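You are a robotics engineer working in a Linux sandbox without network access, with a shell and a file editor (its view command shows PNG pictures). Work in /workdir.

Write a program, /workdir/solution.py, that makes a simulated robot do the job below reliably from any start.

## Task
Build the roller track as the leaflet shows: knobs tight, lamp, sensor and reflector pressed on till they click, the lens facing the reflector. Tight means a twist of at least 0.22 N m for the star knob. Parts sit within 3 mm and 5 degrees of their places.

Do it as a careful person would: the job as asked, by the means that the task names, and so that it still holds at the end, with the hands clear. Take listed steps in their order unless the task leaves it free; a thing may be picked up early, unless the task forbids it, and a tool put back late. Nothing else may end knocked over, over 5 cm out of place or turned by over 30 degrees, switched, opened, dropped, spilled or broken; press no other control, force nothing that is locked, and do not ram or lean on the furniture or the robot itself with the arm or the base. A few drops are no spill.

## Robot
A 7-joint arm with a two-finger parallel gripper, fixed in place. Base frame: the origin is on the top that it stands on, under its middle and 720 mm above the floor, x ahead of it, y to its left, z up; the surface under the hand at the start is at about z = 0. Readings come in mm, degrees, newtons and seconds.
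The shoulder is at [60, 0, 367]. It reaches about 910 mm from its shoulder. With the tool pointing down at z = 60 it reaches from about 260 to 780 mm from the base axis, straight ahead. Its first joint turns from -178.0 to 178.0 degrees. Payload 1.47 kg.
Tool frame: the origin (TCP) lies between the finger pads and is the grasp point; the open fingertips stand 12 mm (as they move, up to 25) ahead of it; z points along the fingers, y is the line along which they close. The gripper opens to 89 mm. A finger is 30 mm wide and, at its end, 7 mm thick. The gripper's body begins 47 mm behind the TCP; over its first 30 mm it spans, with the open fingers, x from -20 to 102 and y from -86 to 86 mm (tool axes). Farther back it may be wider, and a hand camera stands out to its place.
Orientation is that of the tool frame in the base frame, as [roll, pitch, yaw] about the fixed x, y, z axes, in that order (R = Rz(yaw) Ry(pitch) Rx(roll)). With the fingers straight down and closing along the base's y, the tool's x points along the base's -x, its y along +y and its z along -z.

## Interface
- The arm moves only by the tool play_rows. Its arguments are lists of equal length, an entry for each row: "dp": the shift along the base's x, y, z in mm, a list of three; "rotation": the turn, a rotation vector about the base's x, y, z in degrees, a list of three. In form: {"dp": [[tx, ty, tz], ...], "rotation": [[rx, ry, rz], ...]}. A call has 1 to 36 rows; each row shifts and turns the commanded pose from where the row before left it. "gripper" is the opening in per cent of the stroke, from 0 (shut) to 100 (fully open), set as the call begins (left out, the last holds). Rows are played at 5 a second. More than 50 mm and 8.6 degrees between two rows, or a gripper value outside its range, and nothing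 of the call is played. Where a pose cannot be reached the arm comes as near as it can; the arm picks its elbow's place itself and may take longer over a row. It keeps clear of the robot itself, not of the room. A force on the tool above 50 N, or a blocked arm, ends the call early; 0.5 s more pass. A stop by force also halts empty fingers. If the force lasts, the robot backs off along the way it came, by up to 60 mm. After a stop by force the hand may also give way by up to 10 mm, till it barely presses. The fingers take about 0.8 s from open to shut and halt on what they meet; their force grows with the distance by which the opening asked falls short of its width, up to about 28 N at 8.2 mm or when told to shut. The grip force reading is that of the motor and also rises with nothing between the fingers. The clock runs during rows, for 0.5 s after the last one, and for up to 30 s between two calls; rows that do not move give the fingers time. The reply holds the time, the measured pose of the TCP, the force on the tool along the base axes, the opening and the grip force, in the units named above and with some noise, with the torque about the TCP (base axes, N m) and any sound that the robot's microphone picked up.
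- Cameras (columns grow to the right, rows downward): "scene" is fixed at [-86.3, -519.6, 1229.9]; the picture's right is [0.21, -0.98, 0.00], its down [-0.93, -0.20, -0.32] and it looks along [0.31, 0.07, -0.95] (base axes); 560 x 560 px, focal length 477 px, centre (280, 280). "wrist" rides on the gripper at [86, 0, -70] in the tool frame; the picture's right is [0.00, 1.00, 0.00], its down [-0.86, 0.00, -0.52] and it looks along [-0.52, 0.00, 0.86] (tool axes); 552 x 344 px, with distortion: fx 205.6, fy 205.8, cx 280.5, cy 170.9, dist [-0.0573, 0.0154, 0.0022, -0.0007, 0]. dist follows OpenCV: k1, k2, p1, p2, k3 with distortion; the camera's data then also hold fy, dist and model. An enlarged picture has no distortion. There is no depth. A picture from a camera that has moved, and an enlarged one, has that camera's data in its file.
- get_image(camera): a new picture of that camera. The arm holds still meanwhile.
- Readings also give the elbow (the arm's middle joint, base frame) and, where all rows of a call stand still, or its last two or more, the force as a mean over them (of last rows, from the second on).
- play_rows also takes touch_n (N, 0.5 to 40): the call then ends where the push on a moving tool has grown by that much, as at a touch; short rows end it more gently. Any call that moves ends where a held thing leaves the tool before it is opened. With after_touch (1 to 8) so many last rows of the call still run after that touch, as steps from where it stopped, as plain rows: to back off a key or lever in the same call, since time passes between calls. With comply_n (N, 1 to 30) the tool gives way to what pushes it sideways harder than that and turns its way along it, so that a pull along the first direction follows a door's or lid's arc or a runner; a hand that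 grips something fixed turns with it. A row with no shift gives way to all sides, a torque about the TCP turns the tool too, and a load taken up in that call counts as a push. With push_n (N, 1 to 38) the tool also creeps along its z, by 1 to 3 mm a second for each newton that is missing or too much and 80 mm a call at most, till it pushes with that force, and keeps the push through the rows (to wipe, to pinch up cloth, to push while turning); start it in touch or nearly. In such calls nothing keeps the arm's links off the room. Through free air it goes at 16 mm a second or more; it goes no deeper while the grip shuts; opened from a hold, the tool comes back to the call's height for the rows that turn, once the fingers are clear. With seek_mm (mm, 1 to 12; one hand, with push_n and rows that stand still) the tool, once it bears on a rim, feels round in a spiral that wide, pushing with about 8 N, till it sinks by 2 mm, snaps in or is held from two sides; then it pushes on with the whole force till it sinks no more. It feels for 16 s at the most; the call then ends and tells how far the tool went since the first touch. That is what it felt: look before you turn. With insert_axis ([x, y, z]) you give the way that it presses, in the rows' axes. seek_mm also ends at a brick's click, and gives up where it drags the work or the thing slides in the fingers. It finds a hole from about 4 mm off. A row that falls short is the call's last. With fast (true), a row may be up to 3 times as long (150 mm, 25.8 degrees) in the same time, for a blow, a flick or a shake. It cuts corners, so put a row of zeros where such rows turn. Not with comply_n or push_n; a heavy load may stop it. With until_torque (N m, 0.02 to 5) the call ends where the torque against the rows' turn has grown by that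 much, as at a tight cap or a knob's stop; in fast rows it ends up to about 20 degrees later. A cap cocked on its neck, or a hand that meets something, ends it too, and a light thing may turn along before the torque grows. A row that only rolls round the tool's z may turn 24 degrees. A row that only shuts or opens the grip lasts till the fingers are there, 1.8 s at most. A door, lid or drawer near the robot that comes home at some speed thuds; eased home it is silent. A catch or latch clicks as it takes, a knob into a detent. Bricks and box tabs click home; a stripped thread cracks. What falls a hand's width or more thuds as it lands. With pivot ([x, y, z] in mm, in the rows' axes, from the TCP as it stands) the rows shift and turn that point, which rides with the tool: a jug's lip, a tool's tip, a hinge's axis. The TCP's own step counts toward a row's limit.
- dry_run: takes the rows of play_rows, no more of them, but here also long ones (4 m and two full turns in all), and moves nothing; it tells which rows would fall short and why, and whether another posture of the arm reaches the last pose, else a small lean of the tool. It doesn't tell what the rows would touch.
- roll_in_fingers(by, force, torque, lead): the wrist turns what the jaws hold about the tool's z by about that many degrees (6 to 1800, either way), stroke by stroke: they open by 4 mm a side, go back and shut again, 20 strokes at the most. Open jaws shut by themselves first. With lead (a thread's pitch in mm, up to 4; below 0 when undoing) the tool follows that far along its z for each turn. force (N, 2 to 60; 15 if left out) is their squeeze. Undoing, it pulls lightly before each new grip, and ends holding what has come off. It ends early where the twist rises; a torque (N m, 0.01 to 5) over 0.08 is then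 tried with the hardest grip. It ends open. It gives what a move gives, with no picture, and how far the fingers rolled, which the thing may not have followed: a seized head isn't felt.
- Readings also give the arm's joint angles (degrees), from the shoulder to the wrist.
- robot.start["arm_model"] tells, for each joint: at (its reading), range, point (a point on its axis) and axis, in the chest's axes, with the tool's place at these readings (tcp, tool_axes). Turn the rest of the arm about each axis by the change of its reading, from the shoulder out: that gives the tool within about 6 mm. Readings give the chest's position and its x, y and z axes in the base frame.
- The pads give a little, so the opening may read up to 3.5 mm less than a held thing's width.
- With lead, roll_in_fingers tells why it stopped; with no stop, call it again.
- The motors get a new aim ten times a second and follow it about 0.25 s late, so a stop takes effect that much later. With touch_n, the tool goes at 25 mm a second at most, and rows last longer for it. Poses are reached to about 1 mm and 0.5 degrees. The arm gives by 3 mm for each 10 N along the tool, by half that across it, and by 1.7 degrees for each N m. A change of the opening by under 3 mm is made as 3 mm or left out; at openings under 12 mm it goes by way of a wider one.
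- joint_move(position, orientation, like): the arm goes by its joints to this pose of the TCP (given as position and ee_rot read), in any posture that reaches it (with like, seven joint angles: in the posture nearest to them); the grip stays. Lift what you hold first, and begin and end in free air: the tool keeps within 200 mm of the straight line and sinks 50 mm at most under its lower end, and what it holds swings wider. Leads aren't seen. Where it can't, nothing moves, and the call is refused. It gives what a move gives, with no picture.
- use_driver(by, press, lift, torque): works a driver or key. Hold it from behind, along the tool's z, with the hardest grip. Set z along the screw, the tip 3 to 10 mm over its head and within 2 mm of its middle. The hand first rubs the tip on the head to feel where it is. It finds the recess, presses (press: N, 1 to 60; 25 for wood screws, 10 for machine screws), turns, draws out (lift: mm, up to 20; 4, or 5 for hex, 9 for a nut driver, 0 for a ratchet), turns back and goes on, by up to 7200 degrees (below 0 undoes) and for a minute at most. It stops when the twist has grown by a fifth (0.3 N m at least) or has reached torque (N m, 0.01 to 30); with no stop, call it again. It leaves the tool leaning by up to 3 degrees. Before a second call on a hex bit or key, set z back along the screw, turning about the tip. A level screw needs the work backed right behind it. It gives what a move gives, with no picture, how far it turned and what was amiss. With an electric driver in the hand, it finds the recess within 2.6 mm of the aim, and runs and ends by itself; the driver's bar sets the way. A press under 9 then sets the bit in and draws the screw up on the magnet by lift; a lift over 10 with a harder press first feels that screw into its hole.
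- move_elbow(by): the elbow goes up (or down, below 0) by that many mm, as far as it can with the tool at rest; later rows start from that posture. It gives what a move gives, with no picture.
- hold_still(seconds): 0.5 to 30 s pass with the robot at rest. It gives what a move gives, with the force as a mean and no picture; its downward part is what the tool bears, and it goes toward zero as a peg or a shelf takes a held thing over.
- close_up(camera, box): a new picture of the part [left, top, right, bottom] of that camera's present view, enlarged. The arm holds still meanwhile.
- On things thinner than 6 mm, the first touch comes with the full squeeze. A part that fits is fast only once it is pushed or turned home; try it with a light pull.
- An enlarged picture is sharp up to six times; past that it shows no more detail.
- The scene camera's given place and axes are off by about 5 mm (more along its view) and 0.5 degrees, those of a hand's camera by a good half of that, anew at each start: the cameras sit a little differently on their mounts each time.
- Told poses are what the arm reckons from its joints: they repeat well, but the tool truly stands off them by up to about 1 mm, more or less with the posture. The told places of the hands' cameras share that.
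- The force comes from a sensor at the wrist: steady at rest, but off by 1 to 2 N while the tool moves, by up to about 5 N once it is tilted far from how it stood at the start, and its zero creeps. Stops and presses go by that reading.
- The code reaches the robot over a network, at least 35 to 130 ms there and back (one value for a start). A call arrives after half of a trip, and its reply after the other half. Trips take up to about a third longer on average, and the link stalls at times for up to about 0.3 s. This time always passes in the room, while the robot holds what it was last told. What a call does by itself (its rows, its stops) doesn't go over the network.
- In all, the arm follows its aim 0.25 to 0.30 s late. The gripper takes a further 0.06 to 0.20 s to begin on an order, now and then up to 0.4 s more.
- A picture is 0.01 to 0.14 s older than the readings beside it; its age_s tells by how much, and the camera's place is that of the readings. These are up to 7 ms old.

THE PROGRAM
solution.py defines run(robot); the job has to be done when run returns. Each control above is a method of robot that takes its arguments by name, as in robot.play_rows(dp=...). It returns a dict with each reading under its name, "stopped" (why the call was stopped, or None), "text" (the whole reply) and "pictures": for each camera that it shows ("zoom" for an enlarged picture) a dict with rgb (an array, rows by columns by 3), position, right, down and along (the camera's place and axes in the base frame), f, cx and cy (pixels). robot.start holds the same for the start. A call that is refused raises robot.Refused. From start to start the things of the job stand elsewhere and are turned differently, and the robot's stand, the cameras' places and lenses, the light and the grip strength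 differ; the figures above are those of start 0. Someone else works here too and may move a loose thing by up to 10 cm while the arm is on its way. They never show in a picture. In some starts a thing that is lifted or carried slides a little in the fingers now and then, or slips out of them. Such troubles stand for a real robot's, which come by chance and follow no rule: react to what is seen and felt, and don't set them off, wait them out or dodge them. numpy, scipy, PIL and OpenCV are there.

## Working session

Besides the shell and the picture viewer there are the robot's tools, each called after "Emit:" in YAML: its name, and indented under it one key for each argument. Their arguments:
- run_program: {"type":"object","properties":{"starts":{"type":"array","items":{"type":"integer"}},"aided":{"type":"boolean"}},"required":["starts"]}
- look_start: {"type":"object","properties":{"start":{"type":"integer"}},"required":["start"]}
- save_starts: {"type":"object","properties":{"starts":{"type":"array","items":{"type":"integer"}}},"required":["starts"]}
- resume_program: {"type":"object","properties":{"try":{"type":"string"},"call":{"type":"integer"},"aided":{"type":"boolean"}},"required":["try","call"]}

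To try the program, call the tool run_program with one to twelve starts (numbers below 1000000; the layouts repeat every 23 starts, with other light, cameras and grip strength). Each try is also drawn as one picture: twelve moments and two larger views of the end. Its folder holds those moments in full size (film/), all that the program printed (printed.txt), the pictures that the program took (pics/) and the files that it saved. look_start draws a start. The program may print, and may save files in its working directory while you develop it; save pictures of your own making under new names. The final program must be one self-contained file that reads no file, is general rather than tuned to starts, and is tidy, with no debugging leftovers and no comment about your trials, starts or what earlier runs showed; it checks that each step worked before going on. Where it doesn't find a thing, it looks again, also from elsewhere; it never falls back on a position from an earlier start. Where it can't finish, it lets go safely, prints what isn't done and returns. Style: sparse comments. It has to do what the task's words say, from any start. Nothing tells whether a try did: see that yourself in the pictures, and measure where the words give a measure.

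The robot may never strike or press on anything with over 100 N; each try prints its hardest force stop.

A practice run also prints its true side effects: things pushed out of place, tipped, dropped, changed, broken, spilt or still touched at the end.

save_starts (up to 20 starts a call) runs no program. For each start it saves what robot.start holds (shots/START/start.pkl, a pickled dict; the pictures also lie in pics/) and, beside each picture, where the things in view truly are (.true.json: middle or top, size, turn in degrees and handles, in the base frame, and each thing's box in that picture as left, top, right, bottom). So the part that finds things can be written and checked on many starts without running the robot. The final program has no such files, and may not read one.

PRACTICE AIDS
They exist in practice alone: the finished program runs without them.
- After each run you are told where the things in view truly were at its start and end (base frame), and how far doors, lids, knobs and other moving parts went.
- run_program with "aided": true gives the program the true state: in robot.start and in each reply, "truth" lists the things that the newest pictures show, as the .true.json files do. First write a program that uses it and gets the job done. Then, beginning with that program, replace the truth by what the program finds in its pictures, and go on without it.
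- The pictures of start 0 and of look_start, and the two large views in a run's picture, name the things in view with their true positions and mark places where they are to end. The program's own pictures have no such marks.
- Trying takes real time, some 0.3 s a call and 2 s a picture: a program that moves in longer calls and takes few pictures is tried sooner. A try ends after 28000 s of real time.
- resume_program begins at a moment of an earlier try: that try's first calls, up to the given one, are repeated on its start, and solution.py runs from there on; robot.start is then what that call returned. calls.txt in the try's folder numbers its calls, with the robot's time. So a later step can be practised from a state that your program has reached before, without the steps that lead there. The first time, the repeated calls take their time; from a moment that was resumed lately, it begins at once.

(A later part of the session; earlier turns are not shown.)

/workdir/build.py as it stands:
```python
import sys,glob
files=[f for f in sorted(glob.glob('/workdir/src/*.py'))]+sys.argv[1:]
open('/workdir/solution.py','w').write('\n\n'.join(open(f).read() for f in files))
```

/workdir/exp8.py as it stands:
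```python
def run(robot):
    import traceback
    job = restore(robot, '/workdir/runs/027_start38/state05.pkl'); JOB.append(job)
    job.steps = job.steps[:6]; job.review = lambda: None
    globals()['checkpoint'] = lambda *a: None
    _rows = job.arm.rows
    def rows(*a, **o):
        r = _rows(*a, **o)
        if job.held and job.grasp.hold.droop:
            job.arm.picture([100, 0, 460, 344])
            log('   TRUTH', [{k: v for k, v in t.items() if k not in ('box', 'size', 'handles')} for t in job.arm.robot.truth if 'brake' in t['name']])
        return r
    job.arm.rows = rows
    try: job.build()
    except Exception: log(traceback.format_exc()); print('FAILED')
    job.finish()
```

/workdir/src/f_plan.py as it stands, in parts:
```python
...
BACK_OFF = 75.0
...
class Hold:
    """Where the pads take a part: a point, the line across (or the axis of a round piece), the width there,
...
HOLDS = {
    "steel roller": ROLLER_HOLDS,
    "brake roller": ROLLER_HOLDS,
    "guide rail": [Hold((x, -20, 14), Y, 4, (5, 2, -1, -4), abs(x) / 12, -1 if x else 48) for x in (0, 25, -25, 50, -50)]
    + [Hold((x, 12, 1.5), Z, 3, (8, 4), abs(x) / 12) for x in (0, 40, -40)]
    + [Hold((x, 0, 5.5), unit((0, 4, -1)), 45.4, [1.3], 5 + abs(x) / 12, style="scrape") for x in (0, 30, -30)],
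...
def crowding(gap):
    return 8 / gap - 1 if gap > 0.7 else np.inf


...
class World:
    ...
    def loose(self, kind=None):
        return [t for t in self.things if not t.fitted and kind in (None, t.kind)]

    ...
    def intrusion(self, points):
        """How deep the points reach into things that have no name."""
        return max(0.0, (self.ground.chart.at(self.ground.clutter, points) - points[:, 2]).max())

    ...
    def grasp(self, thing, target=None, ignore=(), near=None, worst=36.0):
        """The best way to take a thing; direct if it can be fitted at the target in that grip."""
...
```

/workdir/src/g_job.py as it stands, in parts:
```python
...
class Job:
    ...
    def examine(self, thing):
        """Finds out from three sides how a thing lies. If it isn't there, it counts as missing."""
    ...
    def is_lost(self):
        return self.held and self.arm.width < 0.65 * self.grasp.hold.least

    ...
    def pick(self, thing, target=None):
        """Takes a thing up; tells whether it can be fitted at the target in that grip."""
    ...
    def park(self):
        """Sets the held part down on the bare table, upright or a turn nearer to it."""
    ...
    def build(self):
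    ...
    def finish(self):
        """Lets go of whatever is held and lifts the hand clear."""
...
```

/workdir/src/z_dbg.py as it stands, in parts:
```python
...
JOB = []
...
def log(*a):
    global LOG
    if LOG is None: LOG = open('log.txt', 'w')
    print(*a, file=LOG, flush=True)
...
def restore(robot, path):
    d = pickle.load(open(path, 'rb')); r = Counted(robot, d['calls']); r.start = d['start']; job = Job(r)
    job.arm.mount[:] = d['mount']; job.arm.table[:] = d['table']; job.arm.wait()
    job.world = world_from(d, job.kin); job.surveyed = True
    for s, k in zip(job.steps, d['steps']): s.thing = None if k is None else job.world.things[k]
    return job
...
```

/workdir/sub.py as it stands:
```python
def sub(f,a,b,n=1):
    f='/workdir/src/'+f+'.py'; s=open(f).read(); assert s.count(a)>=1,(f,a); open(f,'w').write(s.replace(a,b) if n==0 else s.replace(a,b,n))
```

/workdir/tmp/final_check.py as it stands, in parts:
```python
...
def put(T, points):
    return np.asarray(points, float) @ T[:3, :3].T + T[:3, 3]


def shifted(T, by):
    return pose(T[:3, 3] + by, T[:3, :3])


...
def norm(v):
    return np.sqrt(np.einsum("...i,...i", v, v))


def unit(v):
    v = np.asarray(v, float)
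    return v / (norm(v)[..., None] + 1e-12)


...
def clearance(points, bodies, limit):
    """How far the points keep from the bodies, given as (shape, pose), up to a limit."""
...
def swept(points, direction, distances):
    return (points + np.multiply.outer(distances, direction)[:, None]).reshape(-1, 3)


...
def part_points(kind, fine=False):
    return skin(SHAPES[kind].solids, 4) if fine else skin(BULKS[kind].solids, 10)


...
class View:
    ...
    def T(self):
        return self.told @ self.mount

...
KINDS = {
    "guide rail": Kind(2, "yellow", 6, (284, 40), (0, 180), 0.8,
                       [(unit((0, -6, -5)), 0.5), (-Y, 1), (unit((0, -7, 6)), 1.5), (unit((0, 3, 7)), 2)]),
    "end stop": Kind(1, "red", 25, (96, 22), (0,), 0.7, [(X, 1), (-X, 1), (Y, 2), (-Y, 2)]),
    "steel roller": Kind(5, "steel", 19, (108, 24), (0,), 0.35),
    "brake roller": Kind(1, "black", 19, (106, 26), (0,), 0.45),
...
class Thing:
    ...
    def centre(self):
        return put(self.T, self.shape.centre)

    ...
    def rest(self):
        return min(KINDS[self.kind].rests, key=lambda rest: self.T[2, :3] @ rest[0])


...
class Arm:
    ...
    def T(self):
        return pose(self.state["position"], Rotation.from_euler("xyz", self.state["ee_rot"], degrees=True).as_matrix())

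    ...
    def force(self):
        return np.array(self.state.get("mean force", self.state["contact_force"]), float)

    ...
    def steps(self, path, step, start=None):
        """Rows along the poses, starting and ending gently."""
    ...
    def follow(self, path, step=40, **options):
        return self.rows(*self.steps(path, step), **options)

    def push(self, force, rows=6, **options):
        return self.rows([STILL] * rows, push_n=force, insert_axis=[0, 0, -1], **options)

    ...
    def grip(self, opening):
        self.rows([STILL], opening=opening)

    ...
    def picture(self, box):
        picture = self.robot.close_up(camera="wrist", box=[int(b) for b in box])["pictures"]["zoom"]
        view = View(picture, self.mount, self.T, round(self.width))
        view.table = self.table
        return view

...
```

```bash
cd /workdir && python3 - <<'E'
from sub import sub
sub('f_plan', '''            points = np.vstack([swept(hand, Z, [0, 30, BACK_OFF]), swept(hand, -T[:3, 2], [30, BACK_OFF])]
                               + [np.vstack([hand, put(place, part_points(thing.kind))]) + shift for shift in arc])
''', '''            points = np.vstack([swept(hand, Z, [0, 30, BACK_OFF]), swept(hand, -T[:3, 2], [30, BACK_OFF])]
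                               + [hand + shift for shift in arc]
                               + [put(place, part_points(thing.kind)) + shift * [1, 1, 0.2] for shift in arc])
''')
E
python3 build.py exp8.py
```

```text
(no output)
```

Emit:
resume_program:
  try: "027_start38"
  call: 160
  aided: true

```text
start 38: the program ran to its end; ended at 458 s after 51 calls; force stops 0; side effects: none; picture: runs/037_start38/film.png
truly, at the start (base frame, mm): steel roller middle [545.0, 209.0, 15.0], turned 67.0 degrees; steel roller middle [245.0, -29.0, 21.0], turned -90.0 degrees; steel roller middle [270.0, -216.0, 15.0], turned -19.0 degrees; steel roller middle [401.0, 33.0, 21.0], turned -90.0 degrees; brake roller middle [206.0, -86.0, 15.0], turned 102.0 degrees; guide rail middle [438.0, -222.0, 11.0], turned -90.0 degrees; guide rail middle [456.0, -576.0, 11.0], turned -89.0 degrees; end stop middle [85.0, -265.0, 23.0], turned 84.0 degrees; star knob middle [321.0, -531.0, 18.0], turned -174.0 degrees; star knob middle [533.0, -527.0, 18.0], turned 77.0 degrees; star knob middle [334.0, -613.0, 18.0], turned -96.0 degrees; star knob middle [55.0, -551.0, 18.0], turned -90.0 degrees; light sensor middle [323.0, -744.0, 25.0], turned -118.0 degrees; reflector middle [101.0, -608.0, 27.0], turned 75.0 degrees; signal lamp middle [149.0, -728.0, 26.0], turned 54.0 degrees
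truly, at the end (base frame, mm): steel roller middle [283.0, -367.0, 44.0], turned -90.0 degrees; steel roller middle [284.0, -263.0, 44.0], turned 90.0 degrees; steel roller middle [284.0, -315.0, 44.0], turned -90.0 degrees; steel roller middle [283.0, -160.0, 44.0], turned 90.0 degrees; steel roller middle [284.0, -211.0, 44.0], turned -90.0 degrees; brake roller middle [283.0, -420.0, 44.0], turned 90.0 degrees; guide rail middle [438.0, -222.0, 11.0], turned -90.0 degrees; guide rail middle [456.0, -576.0, 11.0], turned -89.0 degrees; end stop middle [85.0, -265.0, 23.0], turned 84.0 degrees; star knob middle [321.0, -531.0, 18.0], turned -174.0 degrees; star knob middle [533.0, -527.0, 18.0], turned 77.0 degrees; star knob middle [334.0, -613.0, 18.0], turned -96.0 degrees; star knob middle [55.0, -551.0, 18.0], turned -90.0 degrees; light sensor middle [323.0, -744.0, 25.0], turned -118.0 degrees; reflector middle [101.0, -608.0, 27.0], turned 75.0 degrees; signal lamp middle [149.0, -728.0, 26.0], turned 54.0 degrees
```

```bash
cd /workdir; grep -v "# picture" runs/037_start38/log.txt | sed -E 's/ q\[[^]]*\]//' | cut -c1-200 | sed -n 21,42p
```

```text
    . 392.1 play_ [0.0 0.0 0.0] {'gripper': 0.0} p[281.0 -76.4 31.7] r[164.1 -1.9 -168.1] F[0.6 0.01 0.61] T[0.03 0.01 0.03] w7.6/27.8  
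    . 396.3 play_ [12.7 12.7 75.0] {'touch_n': 12} p[293.9 -63.6 106.9] r[164.2 -1.7 -168.0] F[0.0 -0.3 -2.0] T[0.06 -0.14 0.0] w7.6/28.2  
   TRUTH [{'name': 'brake roller', 'centre': [224.0, -66.0, 62.0], 'yaw': 94.0, 'tilt': 26, 'foot_top_z': [19.0, 105.0]}]
    . 397.4 hold_  {'seconds': 0.5} p[293.9 -63.6 106.8] r[164.2 -1.7 -168.0] F[0.13 -0.32 -1.86] T[0.06 -0.14 0.0] w7.6/28.3  
  park brake roller at [  43. -429.   15.] up [0. 0. 1.] z [ 0. -0. -1.]
    . 410.3 play_ [-315.3 -328.2 50.5] {} p[-22.3 -391.6 156.6] r[180.0 0.2 150.2] F[0.2 -0.3 -1.6] T[0.0 -0.08 0.01] w7.6/28.0  
   TRUTH [{'name': 'brake roller', 'centre': [-75.0, -361.0, 99.0], 'yaw': 49.0, 'tilt': 42, 'foot_top_z': [43.0, 156.0]}]
    . 411.6 hold_  {'seconds': 0.5} p[-22.2 -391.7 157.1] r[180.0 0.2 150.2] F[-0.09 -0.38 -1.57] T[-0.01 -0.11 0.01] w7.6/27.7  
    . 416.3 play_ [130.3 -74.8 -73.3] {} p[108.2 -466.6 84.0] r[-179.9 -0.1 150.2] F[-0.2 -0.7 0.2] T[0.12 0.02 0.02] w7.6/28.0  
   TRUTH [{'name': 'brake roller', 'centre': [49.0, -433.0, 37.0], 'yaw': 54.0, 'tilt': 31, 'foot_top_z': [-9.0, 84.0]}]
    . 419.4 play_ [-0.1 0.1 -66.2] {'touch_n': 4} p[108.0 -466.2 32.8] r[180.0 0.0 150.1] F[-0.5 -0.5 0.7] T[0.09 -0.02 0.04] w7.6/28.1 stopped in row 10: the force on the tool changed by as much as w
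   TRUTH [{'name': 'brake roller', 'centre': [43.0, -429.0, 15.0], 'yaw': 60.0, 'tilt': 12, 'foot_top_z': [-3.0, 33.0]}]
    . 420.7 play_ [0.0 0.0 0.0] {'gripper': 31.5} p[108.6 -466.9 32.6] r[180.0 -0.1 149.6] F[-0.26 -0.15 0.37] T[0.04 0.0 0.01] w27.9/0.1  
    . 422.5 play_ [0.1 -0.1 60.0] {} p[108.6 -466.5 93.0] r[180.0 0.0 149.6] F[0.0 -0.1 -0.1] T[0.03 0.0 0.01] w27.9/0.1  
  grasp brake roller cost 0.5 hold [0. 0. 0.] open 52 direct True z [ 0. -0. -1.] rest 0
    . 427.7 play_ [-65.6 37.5 10.7] {'gripper': 58.4} p[42.3 -429.4 103.6] r[179.8 0.2 150.1] F[-0.1 -0.3 0.2] T[0.04 -0.02 0.02] w52.1/0.1  
    . 428.8 hold_  {'seconds': 0.5} p[43.2 -428.9 103.7] r[179.8 0.2 150.1] F[-0.03 -0.46 0.2] T[0.07 -0.03 0.01] w52.1/0.0  
  sight brake roller [  42.9 -428.6   14.1] moved [ 0.4 -0.3 -0.9  0.   0.9  0.1] score 0.96
  grasp brake roller cost 0.7 hold [0. 0. 0.] open 52 direct True z [ 0.01 -0.01 -1.  ] rest 0
    . 431.9 play_ [-1.6 1.1 -0.9] {'gripper': 58.4} p[41.7 -427.6 102.2] r[-179.9 1.0 150.2] F[-0.1 -0.4 0.4] T[0.07 -0.03 0.01] w52.1/0.0  
    . 433.8 play_ [0.3 -0.5 -29.4] {'touch_n': 6} p[41.4 -428.5 73.4] r[-179.9 0.9 150.2] F[-0.1 -0.4 0.5] T[0.06 -0.02 0.02] w52.1/0.1  
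    . 436.3 play_ [1.3 0.0 -45.6] {'touch_n': 6} p[43.5 -428.2 27.6] r[180.0 0.9 149.7] F[-0.1 -0.3 0.3] T[0.06 -0.02 0.02] w52.1/0.0  
```

```bash
cd /workdir && cat > exp7.py <<'E'
K, BITE, REST = 9, 1.0, (0, -7, 6)
def run(robot):
    import traceback
    HOLDS["guide rail"][-3:] = [Hold((x, 0, 22 / K), unit((0, K, -1)), 44 * np.hypot(1, 1 / K), [BITE], 5 + abs(x) / 12, style="scrape") for x in (0, 30, -30)]
    KINDS["guide rail"].rests[3] = (unit(REST), 1.5)
    job = restore(robot, '/workdir/runs/024_start30/state07.pkl'); JOB.append(job)
    w, arm = job.world, job.arm
    def tell(what):
        arm.picture([150, 100, 400, 300])
        ts = [t for t in arm.robot.truth if 'rail' in t['name'] and norm(np.array(t['centre']) - arm.T[:3, 3]) < 110]
        print(what, arm.T[:3, 3].round(1), round(arm.width, 1), arm.force.round(1), [{k: v for k, v in t.items() if k not in ('name', 'box', 'size', 'handles')} for t in ts])
    MODES = iter([0, 6, 0])
    def release(spare=12):
        mode = next(MODES); print(mode, 'z', arm.T[:3, 2].round(2), 'up', (arm.T @ job.in_hand)[2, :3].round(2))
        tell('touched')
        if mode: arm.push(mode, 4); tell('pushed')
        job.held.T, job.held = arm.T @ job.in_hand, None
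        arm.grip(job.grasp.hold.width + spare); tell('opened')
        arm.follow([shifted(arm.T, -60 * arm.T[:3, 2])], 18); tell('back')
    job.release = release
    try:
        thing = w.loose("guide rail")[0]; target = w.frame @ job.steps[7].place
        for k in range(3):
            try:
                job.pick(thing, target); tell('picked'); job.park()
            except Trouble as t:
                log('TROUBLE', t); print(t)
                if job.is_lost(): job.held = None
                arm.follow([shifted(arm.T, 60 * Z)], 15)
            job.examine(thing)
            print(k, thing.centre.round(), thing.T[2, :3].round(2))
            if thing.rest[1] < 1.2: break
    except Exception:
        log(traceback.format_exc()); print('FAILED')
    job.finish()
E
python3 build.py exp7.py
```

```text
(no output)
```

Emit:
resume_program:
  try: "024_start30"
  call: 345
  aided: true

```text
start 30: the program ran to its end; ended at 775 s after 62 calls; force stops 0; side effects: none; picture: runs/038_start30/film.png
truly, at the start (base frame, mm): steel roller middle [245.0, 95.0, 21.0], turned -90.0 degrees; steel roller middle [245.0, 33.0, 21.0], turned -90.0 degrees; steel roller middle [245.0, -29.0, 21.0], turned -90.0 degrees; steel roller middle [401.0, 95.0, 21.0], turned -90.0 degrees; steel roller middle [401.0, 33.0, 21.0], turned -90.0 degrees; brake roller middle [401.0, -29.0, 21.0], turned -90.0 degrees; guide rail middle [440.0, -229.0, 11.0], turned -84.0 degrees; guide rail middle [449.0, -622.0, 11.0], turned -88.0 degrees; end stop middle [283.0, -388.0, 23.0], turned 52.0 degrees; star knob middle [90.0, -289.0, 18.0], turned 7.0 degrees; star knob middle [139.0, -720.0, 18.0], turned 147.0 degrees; star knob middle [215.0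, -607.0, 18.0], turned 34.0 degrees; star knob middle [130.0, -445.0, 18.0], turned 37.0 degrees; light sensor middle [121.0, -774.0, 25.0], turned 66.0 degrees; reflector middle [135.0, -579.0, 27.0], turned -62.0 degrees; signal lamp middle [594.0, -513.0, 26.0], turned 135.0 degrees
truly, at the end (base frame, mm): steel roller middle [283.0, -367.0, 44.0], turned -90.0 degrees; steel roller middle [283.0, -263.0, 44.0], turned -90.0 degrees; steel roller middle [283.0, -211.0, 44.0], turned -90.0 degrees; steel roller middle [284.0, -159.0, 44.0], turned -90.0 degrees; steel roller middle [284.0, -317.0, 44.0], turned -90.0 degrees; brake roller middle [284.0, -419.0, 44.0], turned -90.0 degrees; guide rail middle [13.0, -519.0, 11.0], turned -89.0 degrees; guide rail middle [363.0, -291.0, 63.0], turned -90.0 degrees; end stop middle [51.0, -412.0, 23.0], turned -5.0 degrees; star knob middle [90.0, -289.0, 18.0], turned 7.0 degrees; star knob middle [139.0, -720.0, 18.0], turned 147.0 degrees; star knob middle [215.0, -607.0, 18.0], turned 34.0 degrees; star knob middle [130.0, -445.0, 18.0], turned 37.0 degrees; light sensor middle [121.0, -774.0, 25.0], turned 66.0 degrees; reflector middle [135.0, -579.0, 27.0], turned -62.0 degrees; signal lamp middle [594.0, -513.0, 26.0], turned 135.0 degrees
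picked [ 460.2 -291.2  105.9] 43.5 [ 0.6  0.1 -2.2] [{'centre': [470.0, -290.0, 77.0], 'yaw': -88.0, 'tilt': 156, 'foot_top_z': [58.0, 96.0]}, {'centre': [363.0, -291.0, 63.0], 'yaw': -90.0, 'tilt': 0, 'foot_top_z': [52.0, 74.0]}]
0 z [-0.83 -0.01 -0.56] up [-0.    0.76 -0.65]
touched [ -12.  -519.9   41.1] 43.2 [ 0.8 -2.4 -0.4] [{'centre': [-37.0, -520.0, 24.0], 'yaw': -90.0, 'tilt': 132, 'foot_top_z': [0.0, 47.0]}]
opened [ -11.8 -519.8   40.9] 50.9 [ 1.  -2.1 -0.9] [{'centre': [-31.0, -520.0, 25.0], 'yaw': -90.0, 'tilt': 120, 'foot_top_z': [0.0, 49.0]}]
back [  37.8 -519.7   74.8] 50.9 [ 0.7 -1.5 -0.1] [{'centre': [13.0, -519.0, 11.0], 'yaw': -89.0, 'tilt': 0, 'foot_top_z': [0.0, 22.0]}]
0 [  13. -519.   11.] [0. 0. 1.]
```

```bash
cd /workdir && python3 - <<'E'
from sub import sub
sub('f_plan', '''Hold((x, 0, 5.5), unit((0, 4, -1)), 45.4, [1.3], 5 + abs(x) / 12, style="scrape")''', '''Hold((x, 0, 2.45), unit((0, 9, -1)), 44.3, [1], 5 + abs(x) / 12, style="scrape")''')
E
sed -n '/^class Ground/,/^def find_frame/p' src/d_find.py; sed -n '/^STROKE/,$p' src/b_shapes.py; sed -n '/^def find_fixtures/,$p' src/d_find.py
```

```text
class Ground:
    """Where the table is, and what stands on it that the job has no name for."""

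    def __init__(self, views, frame):
        self.frame, self.unknown = frame, True
        self.extend(views)

    def extend(self, views):
        self.chart = Chart(views, self.frame[:3, 3], 850, 5, [(STAND, np.eye(4))])
        self.unknown &= self.chart.level("table", 0)[0] < 0.5
        wide = cv2.morphologyEx((~self.unknown).astype("u1"), cv2.MORPH_OPEN, np.ones((5, 5)))
        _, labels, stats, _ = cv2.connectedComponentsWithStats(wide | self.chart.covered([(FRAME_BULK, self.frame)], [TOP], 30))
        cells = np.argwhere(labels == 1 + stats[1:, 4].argmax())[:, ::-1]
        self.top = cv2.fillConvexPoly(np.zeros_like(wide), cv2.convexHull(cells), 1)
        self.top[self.chart.covered([(STAND, np.eye(4))], [84], 0)] = 0
        self.explain([])

    def holds(self, points):
        return self.chart.at(cv2.erode(self.top, np.ones((5, 5))), points) > 0.5

    def explain(self, bodies, margin=14):
        """Whatever else hides the table is taken to be the taller, the wider it is."""
        self.unknown &= ~self.chart.covered(bodies, [2, 15, 30, TOP - 2], margin)
        unknown = cv2.morphologyEx(self.unknown.astype("u1"), cv2.MORPH_OPEN, np.ones((2, 2)))
        self.clutter = unknown * (30 + 2 * self.chart.cell * cv2.distanceTransform(unknown, cv2.DIST_L2, 3))


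def table_colour(views, centre):
    """The prevailing colour round a place."""
    points = np.c_[np.dstack(np.meshgrid(*[np.arange(-280, 281, 12)] * 2)).reshape(-1, 2) + centre[:2], np.zeros(47 * 47)]
    colours = np.vstack([v.sample(v.project(points[v.shows(points)])) for v in views if v.shows(points).any()])
    colours = colours[colours[:, 1] > colours[:, 2] + 0.06]
    colour = np.median(colours, 0)
    for within in (0.1, 0.06, 0.06):
        colour = np.median(colours[norm(colours[:, 1:] - colour[1:]) < within], 0)
    return colour


def find_frame(views, centre):
STROKE = 89
CAMERA = (86, 0, -70)


def tip_depth(width):
    """How far the fingertips stand ahead of the TCP at an opening."""
    return np.sqrt(55 ** 2 - (width / 2 - 9) ** 2) - 30


def finger_solids(width, grow=0.0):
    h, tip, solids = width / 2, tip_depth(width), []
    for s in (1, -1):
        for half, outline in ((15, [(0, 0), (7, 0), (7, -17), (0, -17)]),
                              (15, [(0, -17), (11, -17), (11, -39), (0, -39)]),
                              (17, [(0, -39), (15, -39), (29, -57), (32, -70), (0, -70)]),
                              (8, [(20, -57), (30, -57), (42, -74), (42, -88), (20, -100)])):
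            solids.append(Solid([(x, s * (h + y + (grow if y else -grow)), tip + z + grow * (z > -50))
                                 for x in (-half - grow, half + grow) for y, z in outline]))
    return solids


PALM = Solid(np.vstack([corners((-23, 23), (-51, 51), [-47]), corners((-37, 37), (-50, 50), (-110, -150))]))
HAND_SOLIDS = [PALM, box((-58, -30), (-19, 19), (-122, -68)), box((70, 108), (-18, 18), (-100, -57)),
               Solid(np.vstack([corners([30], (-8, 8), (-122, -102)), corners([80], (-8, 8), (-98, -78))])),
               post(45, -250, -150)]


@functools.lru_cache(maxsize=None)
def finger_shape(width):
    return Shape(finger_solids(width, 1.2) + [PALM])


def under_fingers(T, width, half):
    """A body from the fingertips down to the table, drawn out to both sides like a wall."""
    tips = [put(T, corners((-half, half), (s * (width / 2 + 1), s * (width / 2 + 7)), [tip_depth(width)])) for s in (1, -1)]
    return Shape([Solid(np.vstack([tip, tip * [1, 1, 0] - 20 * Z])) for tip in tips]), np.eye(4)


def skin(solids, spacing):
    """Points on the solids' corners and edges, and across their larger faces."""
    points = []
    for s in solids:
        pairs = [(a, b) for a, b in itertools.combinations(s.vertices, 2)
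                 if np.abs(s.planes[:, :3] @ (a + b) / 2 + s.planes[:, 3]).min() < 1e-3]
        points += [np.linspace(a, b, int(norm(b - a) / spacing) + 2) for a, b in pairs]
    points = np.vstack(points)
    return points[np.unique(np.round(points / (0.6 * spacing)), axis=0, return_index=True)[1]]


@functools.lru_cache(maxsize=None)
def hand_points(width, fine=True):
    solids = finger_solids(width)
    tips, rest = solids[0::4] + solids[1::4], solids[2::4] + solids[3::4] + HAND_SOLIDS
    return np.vstack([skin(tips, 5 if fine else 14), skin(rest, 14 if fine else 28)])


@functools.lru_cache(maxsize=None)
def part_points(kind, fine=False):
    return skin(SHAPES[kind].solids, 4) if fine else skin(BULKS[kind].solids, 10)
def find_fixtures(ground, frame):
    """Standing leaflets, the wall that they back onto and the roller tray, as (bulk, pose)."""
    chart, found = ground.chart, []
    inner = [(-208, 208, 2, 26), (-208, -180, 0, 90), (180, 208, 0, 90)]
    outer = [(-210, 210, -36, -6), (220, 260, -10, 60), (-260, -220, -10, 60)]
    inland = cv2.erode(ground.top, np.ones((15, 15))) > 0
    for contrast, T in chart.peaks("white", 0, inner, outer, range(0, 360, 5), 2, inland):
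        T, quality, _ = fit(nearest_views(chart.views, LEAFLET, T, [], 6), LEAFLET, T, [12, 12, 0, 0, 0, 4], 20, about=T)
        log("   leaflet", np.round(T[:2, 3]), round(heading(T[:3, 0])), round(contrast, 2), round(quality, 2))
        if contrast > 0.55:
            found.append((LEAFLET_BULK, T))
    found += [(WALL, T) for _, T in found[:1]]
    for contrast, T in chart.peaks("wood", 6, *blob(262, 184), range(0, 180, 5), 1, inland, 0.08):
        T, quality, _ = fit(nearest_views(chart.views, TRAY, T, []), TRAY, T, [10, 10, 0, 0, 0, 4], 14, [(FRAME_BULK, frame)])
        log("   tray", np.round(T[:2, 3]), round(heading(T[:3, 0])), round(contrast, 2), round(quality, 2))
        if quality > 0.3:
            found.append((TRAY_BULK, T))
    return found
```

```bash
cd /workdir && python3 - <<'E'
from sub import sub
sub('f_plan', '''cost += 3 * crowding(clearance(points, bodies, 20) / 2.5) + self.intrusion(hand) / 10''', '''cost += 3 * crowding(clearance(points, bodies, 20) / 2.5) + self.intrusion(points) / 5''')
E
cat > exp9.py <<'E'
def run(robot):
    import traceback
    job = restore(robot, '/workdir/runs/024_start30/state07.pkl'); JOB.append(job)
    job.steps = job.steps[:8]; job.review = lambda: None
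    globals()['checkpoint'] = lambda *a: None
    try: job.build()
    except Exception: log(traceback.format_exc()); print('FAILED')
    job.finish()
E
python3 build.py exp9.py
```

```text
(no output)
```

Emit:
resume_program:
  try: "024_start30"
  call: 345

```text
start 30: the program ran to its end; ended at 1200 s after 224 calls; force stops 0; side effects: none; picture: runs/039_start30/film.png
truly, at the start (base frame, mm): steel roller middle [245.0, 95.0, 21.0], turned -90.0 degrees; steel roller middle [245.0, 33.0, 21.0], turned -90.0 degrees; steel roller middle [245.0, -29.0, 21.0], turned -90.0 degrees; steel roller middle [401.0, 95.0, 21.0], turned -90.0 degrees; steel roller middle [401.0, 33.0, 21.0], turned -90.0 degrees; brake roller middle [401.0, -29.0, 21.0], turned -90.0 degrees; guide rail middle [440.0, -229.0, 11.0], turned -84.0 degrees; guide rail middle [449.0, -622.0, 11.0], turned -88.0 degrees; end stop middle [283.0, -388.0, 23.0], turned 52.0 degrees; star knob middle [90.0, -289.0, 18.0], turned 7.0 degrees; star knob middle [139.0, -720.0, 18.0], turned 147.0 degrees; star knob middle [215.0, -607.0, 18.0], turned 34.0 degrees; star knob middle [130.0, -445.0, 18.0], turned 37.0 degrees; light sensor middle [121.0, -774.0, 25.0], turned 66.0 degrees; reflector middle [135.0, -579.0, 27.0], turned -62.0 degrees; signal lamp middle [594.0, -513.0, 26.0], turned 135.0 degrees
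truly, at the end (base frame, mm): steel roller middle [283.0, -367.0, 44.0], turned -90.0 degrees; steel roller middle [283.0, -263.0, 44.0], turned -90.0 degrees; steel roller middle [283.0, -211.0, 44.0], turned -90.0 degrees; steel roller middle [284.0, -159.0, 44.0], turned -90.0 degrees; steel roller middle [284.0, -317.0, 44.0], turned -90.0 degrees; brake roller middle [284.0, -419.0, 44.0], turned -90.0 degrees; guide rail middle [203.0, -290.0, 63.0], turned 90.0 degrees; guide rail middle [363.0, -291.0, 63.0], turned -90.0 degrees; end stop middle [44.0, -410.0, 23.0], turned -15.0 degrees; star knob middle [90.0, -289.0, 18.0], turned 7.0 degrees; star knob middle [139.0, -720.0, 18.0], turned 147.0 degrees; star knob middle [215.0, -607.0, 18.0], turned 34.0 degrees; star knob middle [130.0, -445.0, 18.0], turned 37.0 degrees; light sensor middle [121.0, -774.0, 25.0], turned 66.0 degrees; reflector middle [135.0, -579.0, 27.0], turned -62.0 degrees; signal lamp middle [594.0, -513.0, 26.0], turned 135.0 degrees
Looking again, because the fingers missed the guide rail.
Looking again, because the fingers missed the guide rail.
```

```bash
cd /workdir; grep -v "# picture" runs/039_start30/log.txt | sed -E 's/ q\[[^]]*\]//' | grep -v "hold_\|move_" | cut -c1-190 | head -70
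```

```text
    . 644.1 play_ [88.6 9.0 -3.6] {'gripper': 100.0} p[431.4 -282.6 142.1] r[-180.0 0.1 -149.6] F[0.5 0.1 -0.5] T[-0.01 0.06 0.0] w89.0/0.1  
    . 649.3 play_ [41.8 -1.4 -0.1] {'gripper': 100.0} p[472.8 -284.3 142.2] r[-179.9 0.0 -34.4] F[0.3 -0.1 -0.1] T[0.02 0.02 0.0] w89.0/0.0  
    . 654.4 play_ [-16.1 39.2 0.2] {'gripper': 100.0} p[456.9 -245.4 142.5] r[179.9 -0.1 80.5] F[0.9 -0.2 -0.5] T[0.0 0.14 -0.01] w89.0/0.1  
   lump guide rail [ 456. -268.    2.] up [-0.   -0.38 -0.92] fill 0.81 score 0.89 others [(0.85, 2), (0.53, 0), (0.43, 2), (0.43, 1)]
   lump guide rail [ 456. -268.    2.] up [ 0.   -0.38 -0.92] fill 0.82 score 0.95 others [(0.53, 0), (0.4, 2), (0.35, 1), (0.29, 1.5)]
  examined guide rail [ 455.5 -267.9    2. ] up [ 0.   -0.38 -0.92] yaw -87 [0.95, 0.89]
  drag guide rail cost 40.0 by [ 12. -22.   0.]
    . 694.5 play_ [-1.1 -22.7 -48.4] {'gripper': 0.0} p[456.2 -267.7 94.2] r[179.9 0.1 -177.2] F[0.4 0.1 -0.1] T[-0.02 0.04 0.0] w0.0/16.6  
  sight guide rail [ 455.4 -268.     2. ] moved [ 0.2  0.2 -0.1  0.  -0.  -0. ] score 0.93
    . 696.6 play_ [-0.4 -0.5 -0.7] {'gripper': 0.0} p[455.4 -268.4 92.7] r[179.9 0.1 -177.1] F[0.1 0.1 -0.2] T[-0.02 0.0 0.0] w0.0/16.9  
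    . 699.6 play_ [-0.0 0.4 -57.4] {'touch_n': 3} p[455.5 -268.2 45.2] r[179.8 -0.3 -177.5] F[0.3 0.3 -0.5] T[-0.04 0.04 0.0] w0.0/16.7 stopped in row 10: the force on the tool changed by as
    . 700.9 play_ [0.0 0.0 0.0] {'push_n': 9 'insert_axis': [0 0 -1]} p[455.7 -268.3 45.2] r[-179.8 -0.1 -177.6] F[-2.06 2.01 8.72] T[0.06 -0.04 0.0] w0.0/17.1  
    . 702.7 play_ [12.5 -21.7 0.0] {'push_n': 9 'insert_axis': [0 0 -1] 'touch_n': 28} p[469.2 -289.9 45.0] r[-179.9 0.0 -177.4] F[-1.7 3.0 9.2] T[0.06 -0.04 0.03] w0.0/17.2  
    . 704.6 play_ [0.0 0.0 50.0] {} p[468.0 -289.6 90.2] r[179.9 -0.4 -177.5] F[0.5 0.0 -0.5] T[0.0 0.05 0.0] w0.0/16.5  
    . 706.5 play_ [-20.5 -12.7 51.8] {'gripper': 100.0} p[446.9 -301.7 141.9] r[-179.6 0.0 -150.2] F[0.6 -0.1 -0.2] T[0.0 0.07 -0.01] w89.0/0.1  
    . 711.5 play_ [42.7 -2.3 60.2] {'gripper': 100.0} p[490.5 -304.3 202.1] r[179.8 -0.2 -35.3] F[0.2 0.3 -0.3] T[-0.05 0.02 0.0] w89.0/0.0  
    . 716.6 play_ [-16.4 39.0 -59.6] {'gripper': 100.0} p[473.2 -265.2 141.4] r[-179.8 0.2 79.9] F[0.2 0.1 -0.7] T[-0.01 0.01 0.0] w89.0/0.0  
   lump guide rail [ 470. -290.    2.] up [ 0.01 -0.39 -0.92] fill 0.80 score 0.87 others [(0.85, 2), (0.59, 0), (0.46, 1.5), (0.4, 2)]
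   lump guide rail [ 466. -290.   11.] up [0. 0. 1.] fill 0.79 score 0.44 others [(0.4, 2), (0.24, 1), (0.17, 1.5), (0.14, 1.5)]
  examined guide rail [ 469.9 -289.5    2.4] up [ 0.01 -0.39 -0.92] yaw -87 [0.87, 0.44]
  grasp guide rail cost 55.4 hold [0.   0.   2.45] open 53 direct False z [ 0.28  0.01 -0.96] rest 1.5
    . 733.2 play_ [-34.0 -25.1 -37.7] {'gripper': 59.6} p[439.8 -290.6 104.8] r[-163.9 -0.4 -87.3] F[0.5 -0.2 0.0] T[0.02 0.06 0.02] w52.8/0.1  
  sight guide rail [ 470.4 -288.8    2.4] moved [-0.7 -0.5  0.2 -0.   0.   0. ] score 0.88
  grasp guide rail cost 54.5 hold [0.   0.   2.45] open 53 direct False z [ 0.28  0.01 -0.96] rest 1.5
    . 737.1 play_ [0.2 0.7 -1.1] {'gripper': 59.6} p[440.1 -289.4 103.5] r[-163.9 -0.4 -87.3] F[0.8 0.2 -0.5] T[-0.02 0.08 0.0] w52.8/0.0  
    . 739.0 play_ [8.0 -0.0 -28.5] {'touch_n': 6} p[447.3 -289.6 74.8] r[-163.2 -0.3 -86.9] F[0.4 -0.5 0.0] T[0.07 0.05 0.03] w52.8/0.0  
    . 741.5 play_ [13.5 0.5 -43.0] {'touch_n': 6} p[461.6 -289.5 32.7] r[-163.7 -0.6 -87.2] F[0.1 -0.9 3.5] T[-0.05 0.35 0.14] w52.8/0.1  
    . 742.6 play_ [0.0 0.0 -7.0] {'touch_n': 2} p[461.8 -289.5 32.7] r[-163.7 -0.6 -87.3] F[1.0 0.3 0.6] T[-0.02 0.15 -0.02] w52.8/0.1 stopped in row 3: the force on the tool changed by as m
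    . 744.3 play_ [0.0 0.0 0.0] {'gripper': 0.0} p[467.3 -291.3 44.0] r[-162.6 -0.5 -87.1] F[2.0 0.94 10.21] T[0.23 -0.08 -0.02] w0.0/17.2  
    . 746.5 play_ [0.0 0.0 0.0] {'gripper': 59.6} p[466.3 -291.0 44.2] r[-162.5 -0.5 -87.1] F[0.37 0.06 0.03] T[-0.01 0.04 0.0] w52.8/0.0  
TROUBLE the fingers missed the guide rail
    . 749.2 play_ [-15.0 -0.3 47.7] {'touch_n': 12} p[446.1 -289.2 80.2] r[-163.5 -0.3 -87.2] F[0.4 0.0 -0.1] T[0.01 0.04 0.0] w52.8/0.2  
    . 751.4 play_ [6.4 19.5 239.8] {'gripper': 100.0} p[451.7 -269.6 320.1] r[179.8 0.2 -114.6] F[0.5 0.1 -0.8] T[0.01 0.07 0.01] w89.0/0.1  
    . 757.7 play_ [0.3 -0.3 -0.2] {'gripper': 100.0} p[452.5 -269.7 319.8] r[179.8 0.0 45.6] F[0.6 0.1 -0.3] T[0.0 0.07 0.0] w89.0/0.0  
  check guide rail [ 471. -290.    2.] score 0.31
  known [('lamp', 593, -513, 26, 0, 1.0), ('sensor', 120, -774, 25, 69, 1.0), ('reflector', 132, -579, 27, 117, 1.0), ('knob', 138, -719, 18, 28, 1.0), ('knob', 129, -445, 18, 37, 1.0), ('kn
    . 761.1 play_ [22.3 5.6 -177.4] {'gripper': 100.0} p[474.7 -264.7 143.0] r[-179.7 0.0 79.9] F[0.9 -0.2 0.4] T[0.02 0.1 0.0] w89.0/0.1  
    . 766.1 play_ [16.6 -38.9 59.7] {'gripper': 100.0} p[491.0 -303.6 202.3] r[180.0 0.2 -35.3] F[0.3 0.2 0.0] T[-0.02 0.03 0.0] w89.0/0.1  
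    . 771.2 play_ [-42.2 2.1 -60.1] {'gripper': 100.0} p[448.9 -301.3 143.0] r[179.9 0.1 -150.0] F[0.6 0.1 0.1] T[-0.01 0.07 0.0] w89.0/0.0  
   lump guide rail [ 458. -292.    3.] up [ 0.   -0.39 -0.92] fill 0.82 score 0.82 others [(0.78, 2), (0.59, 0), (0.49, 1.5), (0.42, 2)]
   lump guide rail [ 456. -334.   28.] up [ 0.06  0.83 -0.55] fill 0.68 score 0.18 others [(0.14, 1), (0.12, 2), (0.11, 0), (0.1, 1)]
  examined guide rail [ 458.1 -292.5    2.6] up [ 0.   -0.39 -0.92] yaw -87 [0.82, 0.18]
  drag guide rail cost 40.0 by [   5. -100.    0.]
    . 805.0 play_ [9.6 8.5 -48.7] {'gripper': 0.0} p[458.0 -293.0 93.7] r[179.7 -0.2 -177.3] F[1.3 -0.4 -0.2] T[0.05 0.18 0.0] w0.0/18.1  
  sight guide rail [ 457.9 -292.7    2.6] moved [ 0.2  0.2 -0.1  0.  -0.  -0.1] score 0.86
    . 807.9 play_ [-0.1 0.0 0.3] {'gripper': 0.0} p[458.0 -292.8 93.8] r[-179.7 0.1 -177.3] F[0.6 -0.2 -0.2] T[0.03 0.07 -0.01] w0.0/18.5  
    . 810.9 play_ [-0.1 0.1 -57.8] {'touch_n': 3} p[458.0 -292.5 44.8] r[-179.7 0.1 -177.2] F[1.5 -0.3 -0.5] T[0.05 0.2 0.0] w0.0/18.4 stopped in row 10: the force on the tool changed by as 
    . 812.2 play_ [0.0 0.0 0.0] {'push_n': 9 'insert_axis': [0 0 -1]} p[459.7 -293.9 44.4] r[-179.5 0.5 -177.3] F[-0.41 1.1 7.97] T[0.03 0.07 0.01] w0.0/17.1  
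    . 817.6 play_ [4.8 -99.9 0.0] {'push_n': 9 'insert_axis': [0 0 -1] 'touch_n': 28} p[464.5 -394.0 43.6] r[-179.9 0.4 -177.0] F[-0.6 3.6 10.1] T[0.1 0.0 0.04] w0.0/17.0  
    . 819.5 play_ [0.0 0.0 50.0] {} p[462.7 -393.8 89.4] r[179.9 -0.1 -177.5] F[0.8 -0.4 -0.6] T[0.07 0.11 0.0] w0.0/18.4  
    . 821.1 play_ [-21.6 -9.1 53.2] {'gripper': 100.0} p[440.9 -402.5 141.9] r[-179.7 0.2 -159.1] F[0.9 0.2 -0.7] T[-0.03 0.12 0.0] w89.0/0.0  
    . 826.2 play_ [41.5 -8.8 0.8] {'gripper': 100.0} p[483.2 -411.3 141.9] r[179.8 0.1 -44.0] F[1.0 0.0 -0.1] T[0.0 0.14 0.0] w89.0/0.0  
    . 831.3 play_ [-10.3 41.0 0.6] {'gripper': 100.0} p[472.4 -371.1 142.1] r[180.0 -0.2 70.8] F[1.4 0.2 -0.1] T[-0.03 0.2 0.0] w89.0/0.1  
   lump guide rail [ 467. -392.    2.] up [-0.   -0.38 -0.92] fill 0.81 score 0.93 others [(0.91, 2), (0.42, 1), (0.41, 1), (0.4, 2)]
   lump guide rail [ 466. -346.    2.] up [-0.01 -0.38 -0.92] fill 0.79 score 0.79 others [(0.41, 0), (0.39, 2), (0.31, 1), (0.29, 1.5)]
  examined guide rail [ 467.2 -392.3    1.7] up [-0.   -0.38 -0.92] yaw -88 [0.93, 0.79]
  grasp guide rail cost 57.7 hold [0.   0.   2.45] open 53 direct False z [ 0.27  0.11 -0.96] rest 1.5
    . 852.0 play_ [-35.1 -32.5 -39.4] {'gripper': 59.6} p[437.4 -403.3 102.5] r[-163.6 5.6 -86.1] F[0.7 0.0 0.7] T[-0.02 0.11 0.02] w52.8/0.1  
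  sight guide rail [ 467.7 -391.4    1.7] moved [-0.9 -0.4  0.2 -0.  -0.  -0.1] score 0.69
    . 856.1 play_ [6.7 1.5 39.3] {'gripper': 100.0} p[443.8 -401.7 141.0] r[179.9 -0.1 -159.0] F[0.6 0.2 0.1] T[-0.03 0.07 0.0] w89.0/0.0  
    . 861.4 play_ [41.5 -7.6 0.3] {'gripper': 100.0} p[485.1 -409.5 141.2] r[-179.9 -0.1 -43.9] F[1.0 0.2 0.0] T[-0.02 0.13 0.0] w89.0/0.1  
    . 866.4 play_ [-9.7 40.9 0.5] {'gripper': 100.0} p[475.2 -368.2 141.2] r[179.9 0.4 71.1] F[0.4 -0.4 -0.2] T[0.06 0.05 0.0] w89.0/0.1  
   lump guide rail [ 467. -392.    2.] up [ 0.   -0.39 -0.92] fill 0.82 score 0.90 others [(0.87, 2), (0.42, 1), (0.41, 2), (0.41, 1)]
   lump guide rail [ 461. -346.   31.] up [-0.02  0.87 -0.5 ] fill 0.78 score 0.36 others [(0.31, 0), (0.29, 1.5), (0.23, 1), (0.22, 0)]
  examined guide rail [ 467.2 -392.3    1.7] up [ 0.   -0.39 -0.92] yaw -88 [0.9, 0.36]
  grasp guide rail cost 58.3 hold [30.    0.    2.45] open 53 direct False z [ 0.28  0.01 -0.96] rest 1.5
    . 882.5 play_ [-37.6 -55.0 -38.1] {'gripper': 59.6} p[438.0 -423.7 103.4] r[-163.7 -0.2 -87.8] F[0.8 -0.1 0.0] T[0.0 0.11 0.01] w52.8/0.1  
  sight guide rail [ 467.8 -391.6    1.7] moved [-0.7 -0.6  0.2 -0.   0.   0. ] score 0.74
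  grasp guide rail cost 57.5 hold [30.    0.    2.45] open 53 direct False z [ 0.28  0.01 -0.96] rest 1.5
    . 890.0 play_ [-0.5 0.3 -0.5] {'gripper': 59.6} p[437.1 -423.4 102.2] r[-163.7 -0.2 -87.8] F[0.5 -0.2 -0.1] T[0.03 0.05 0.02] w52.8/0.1  
```

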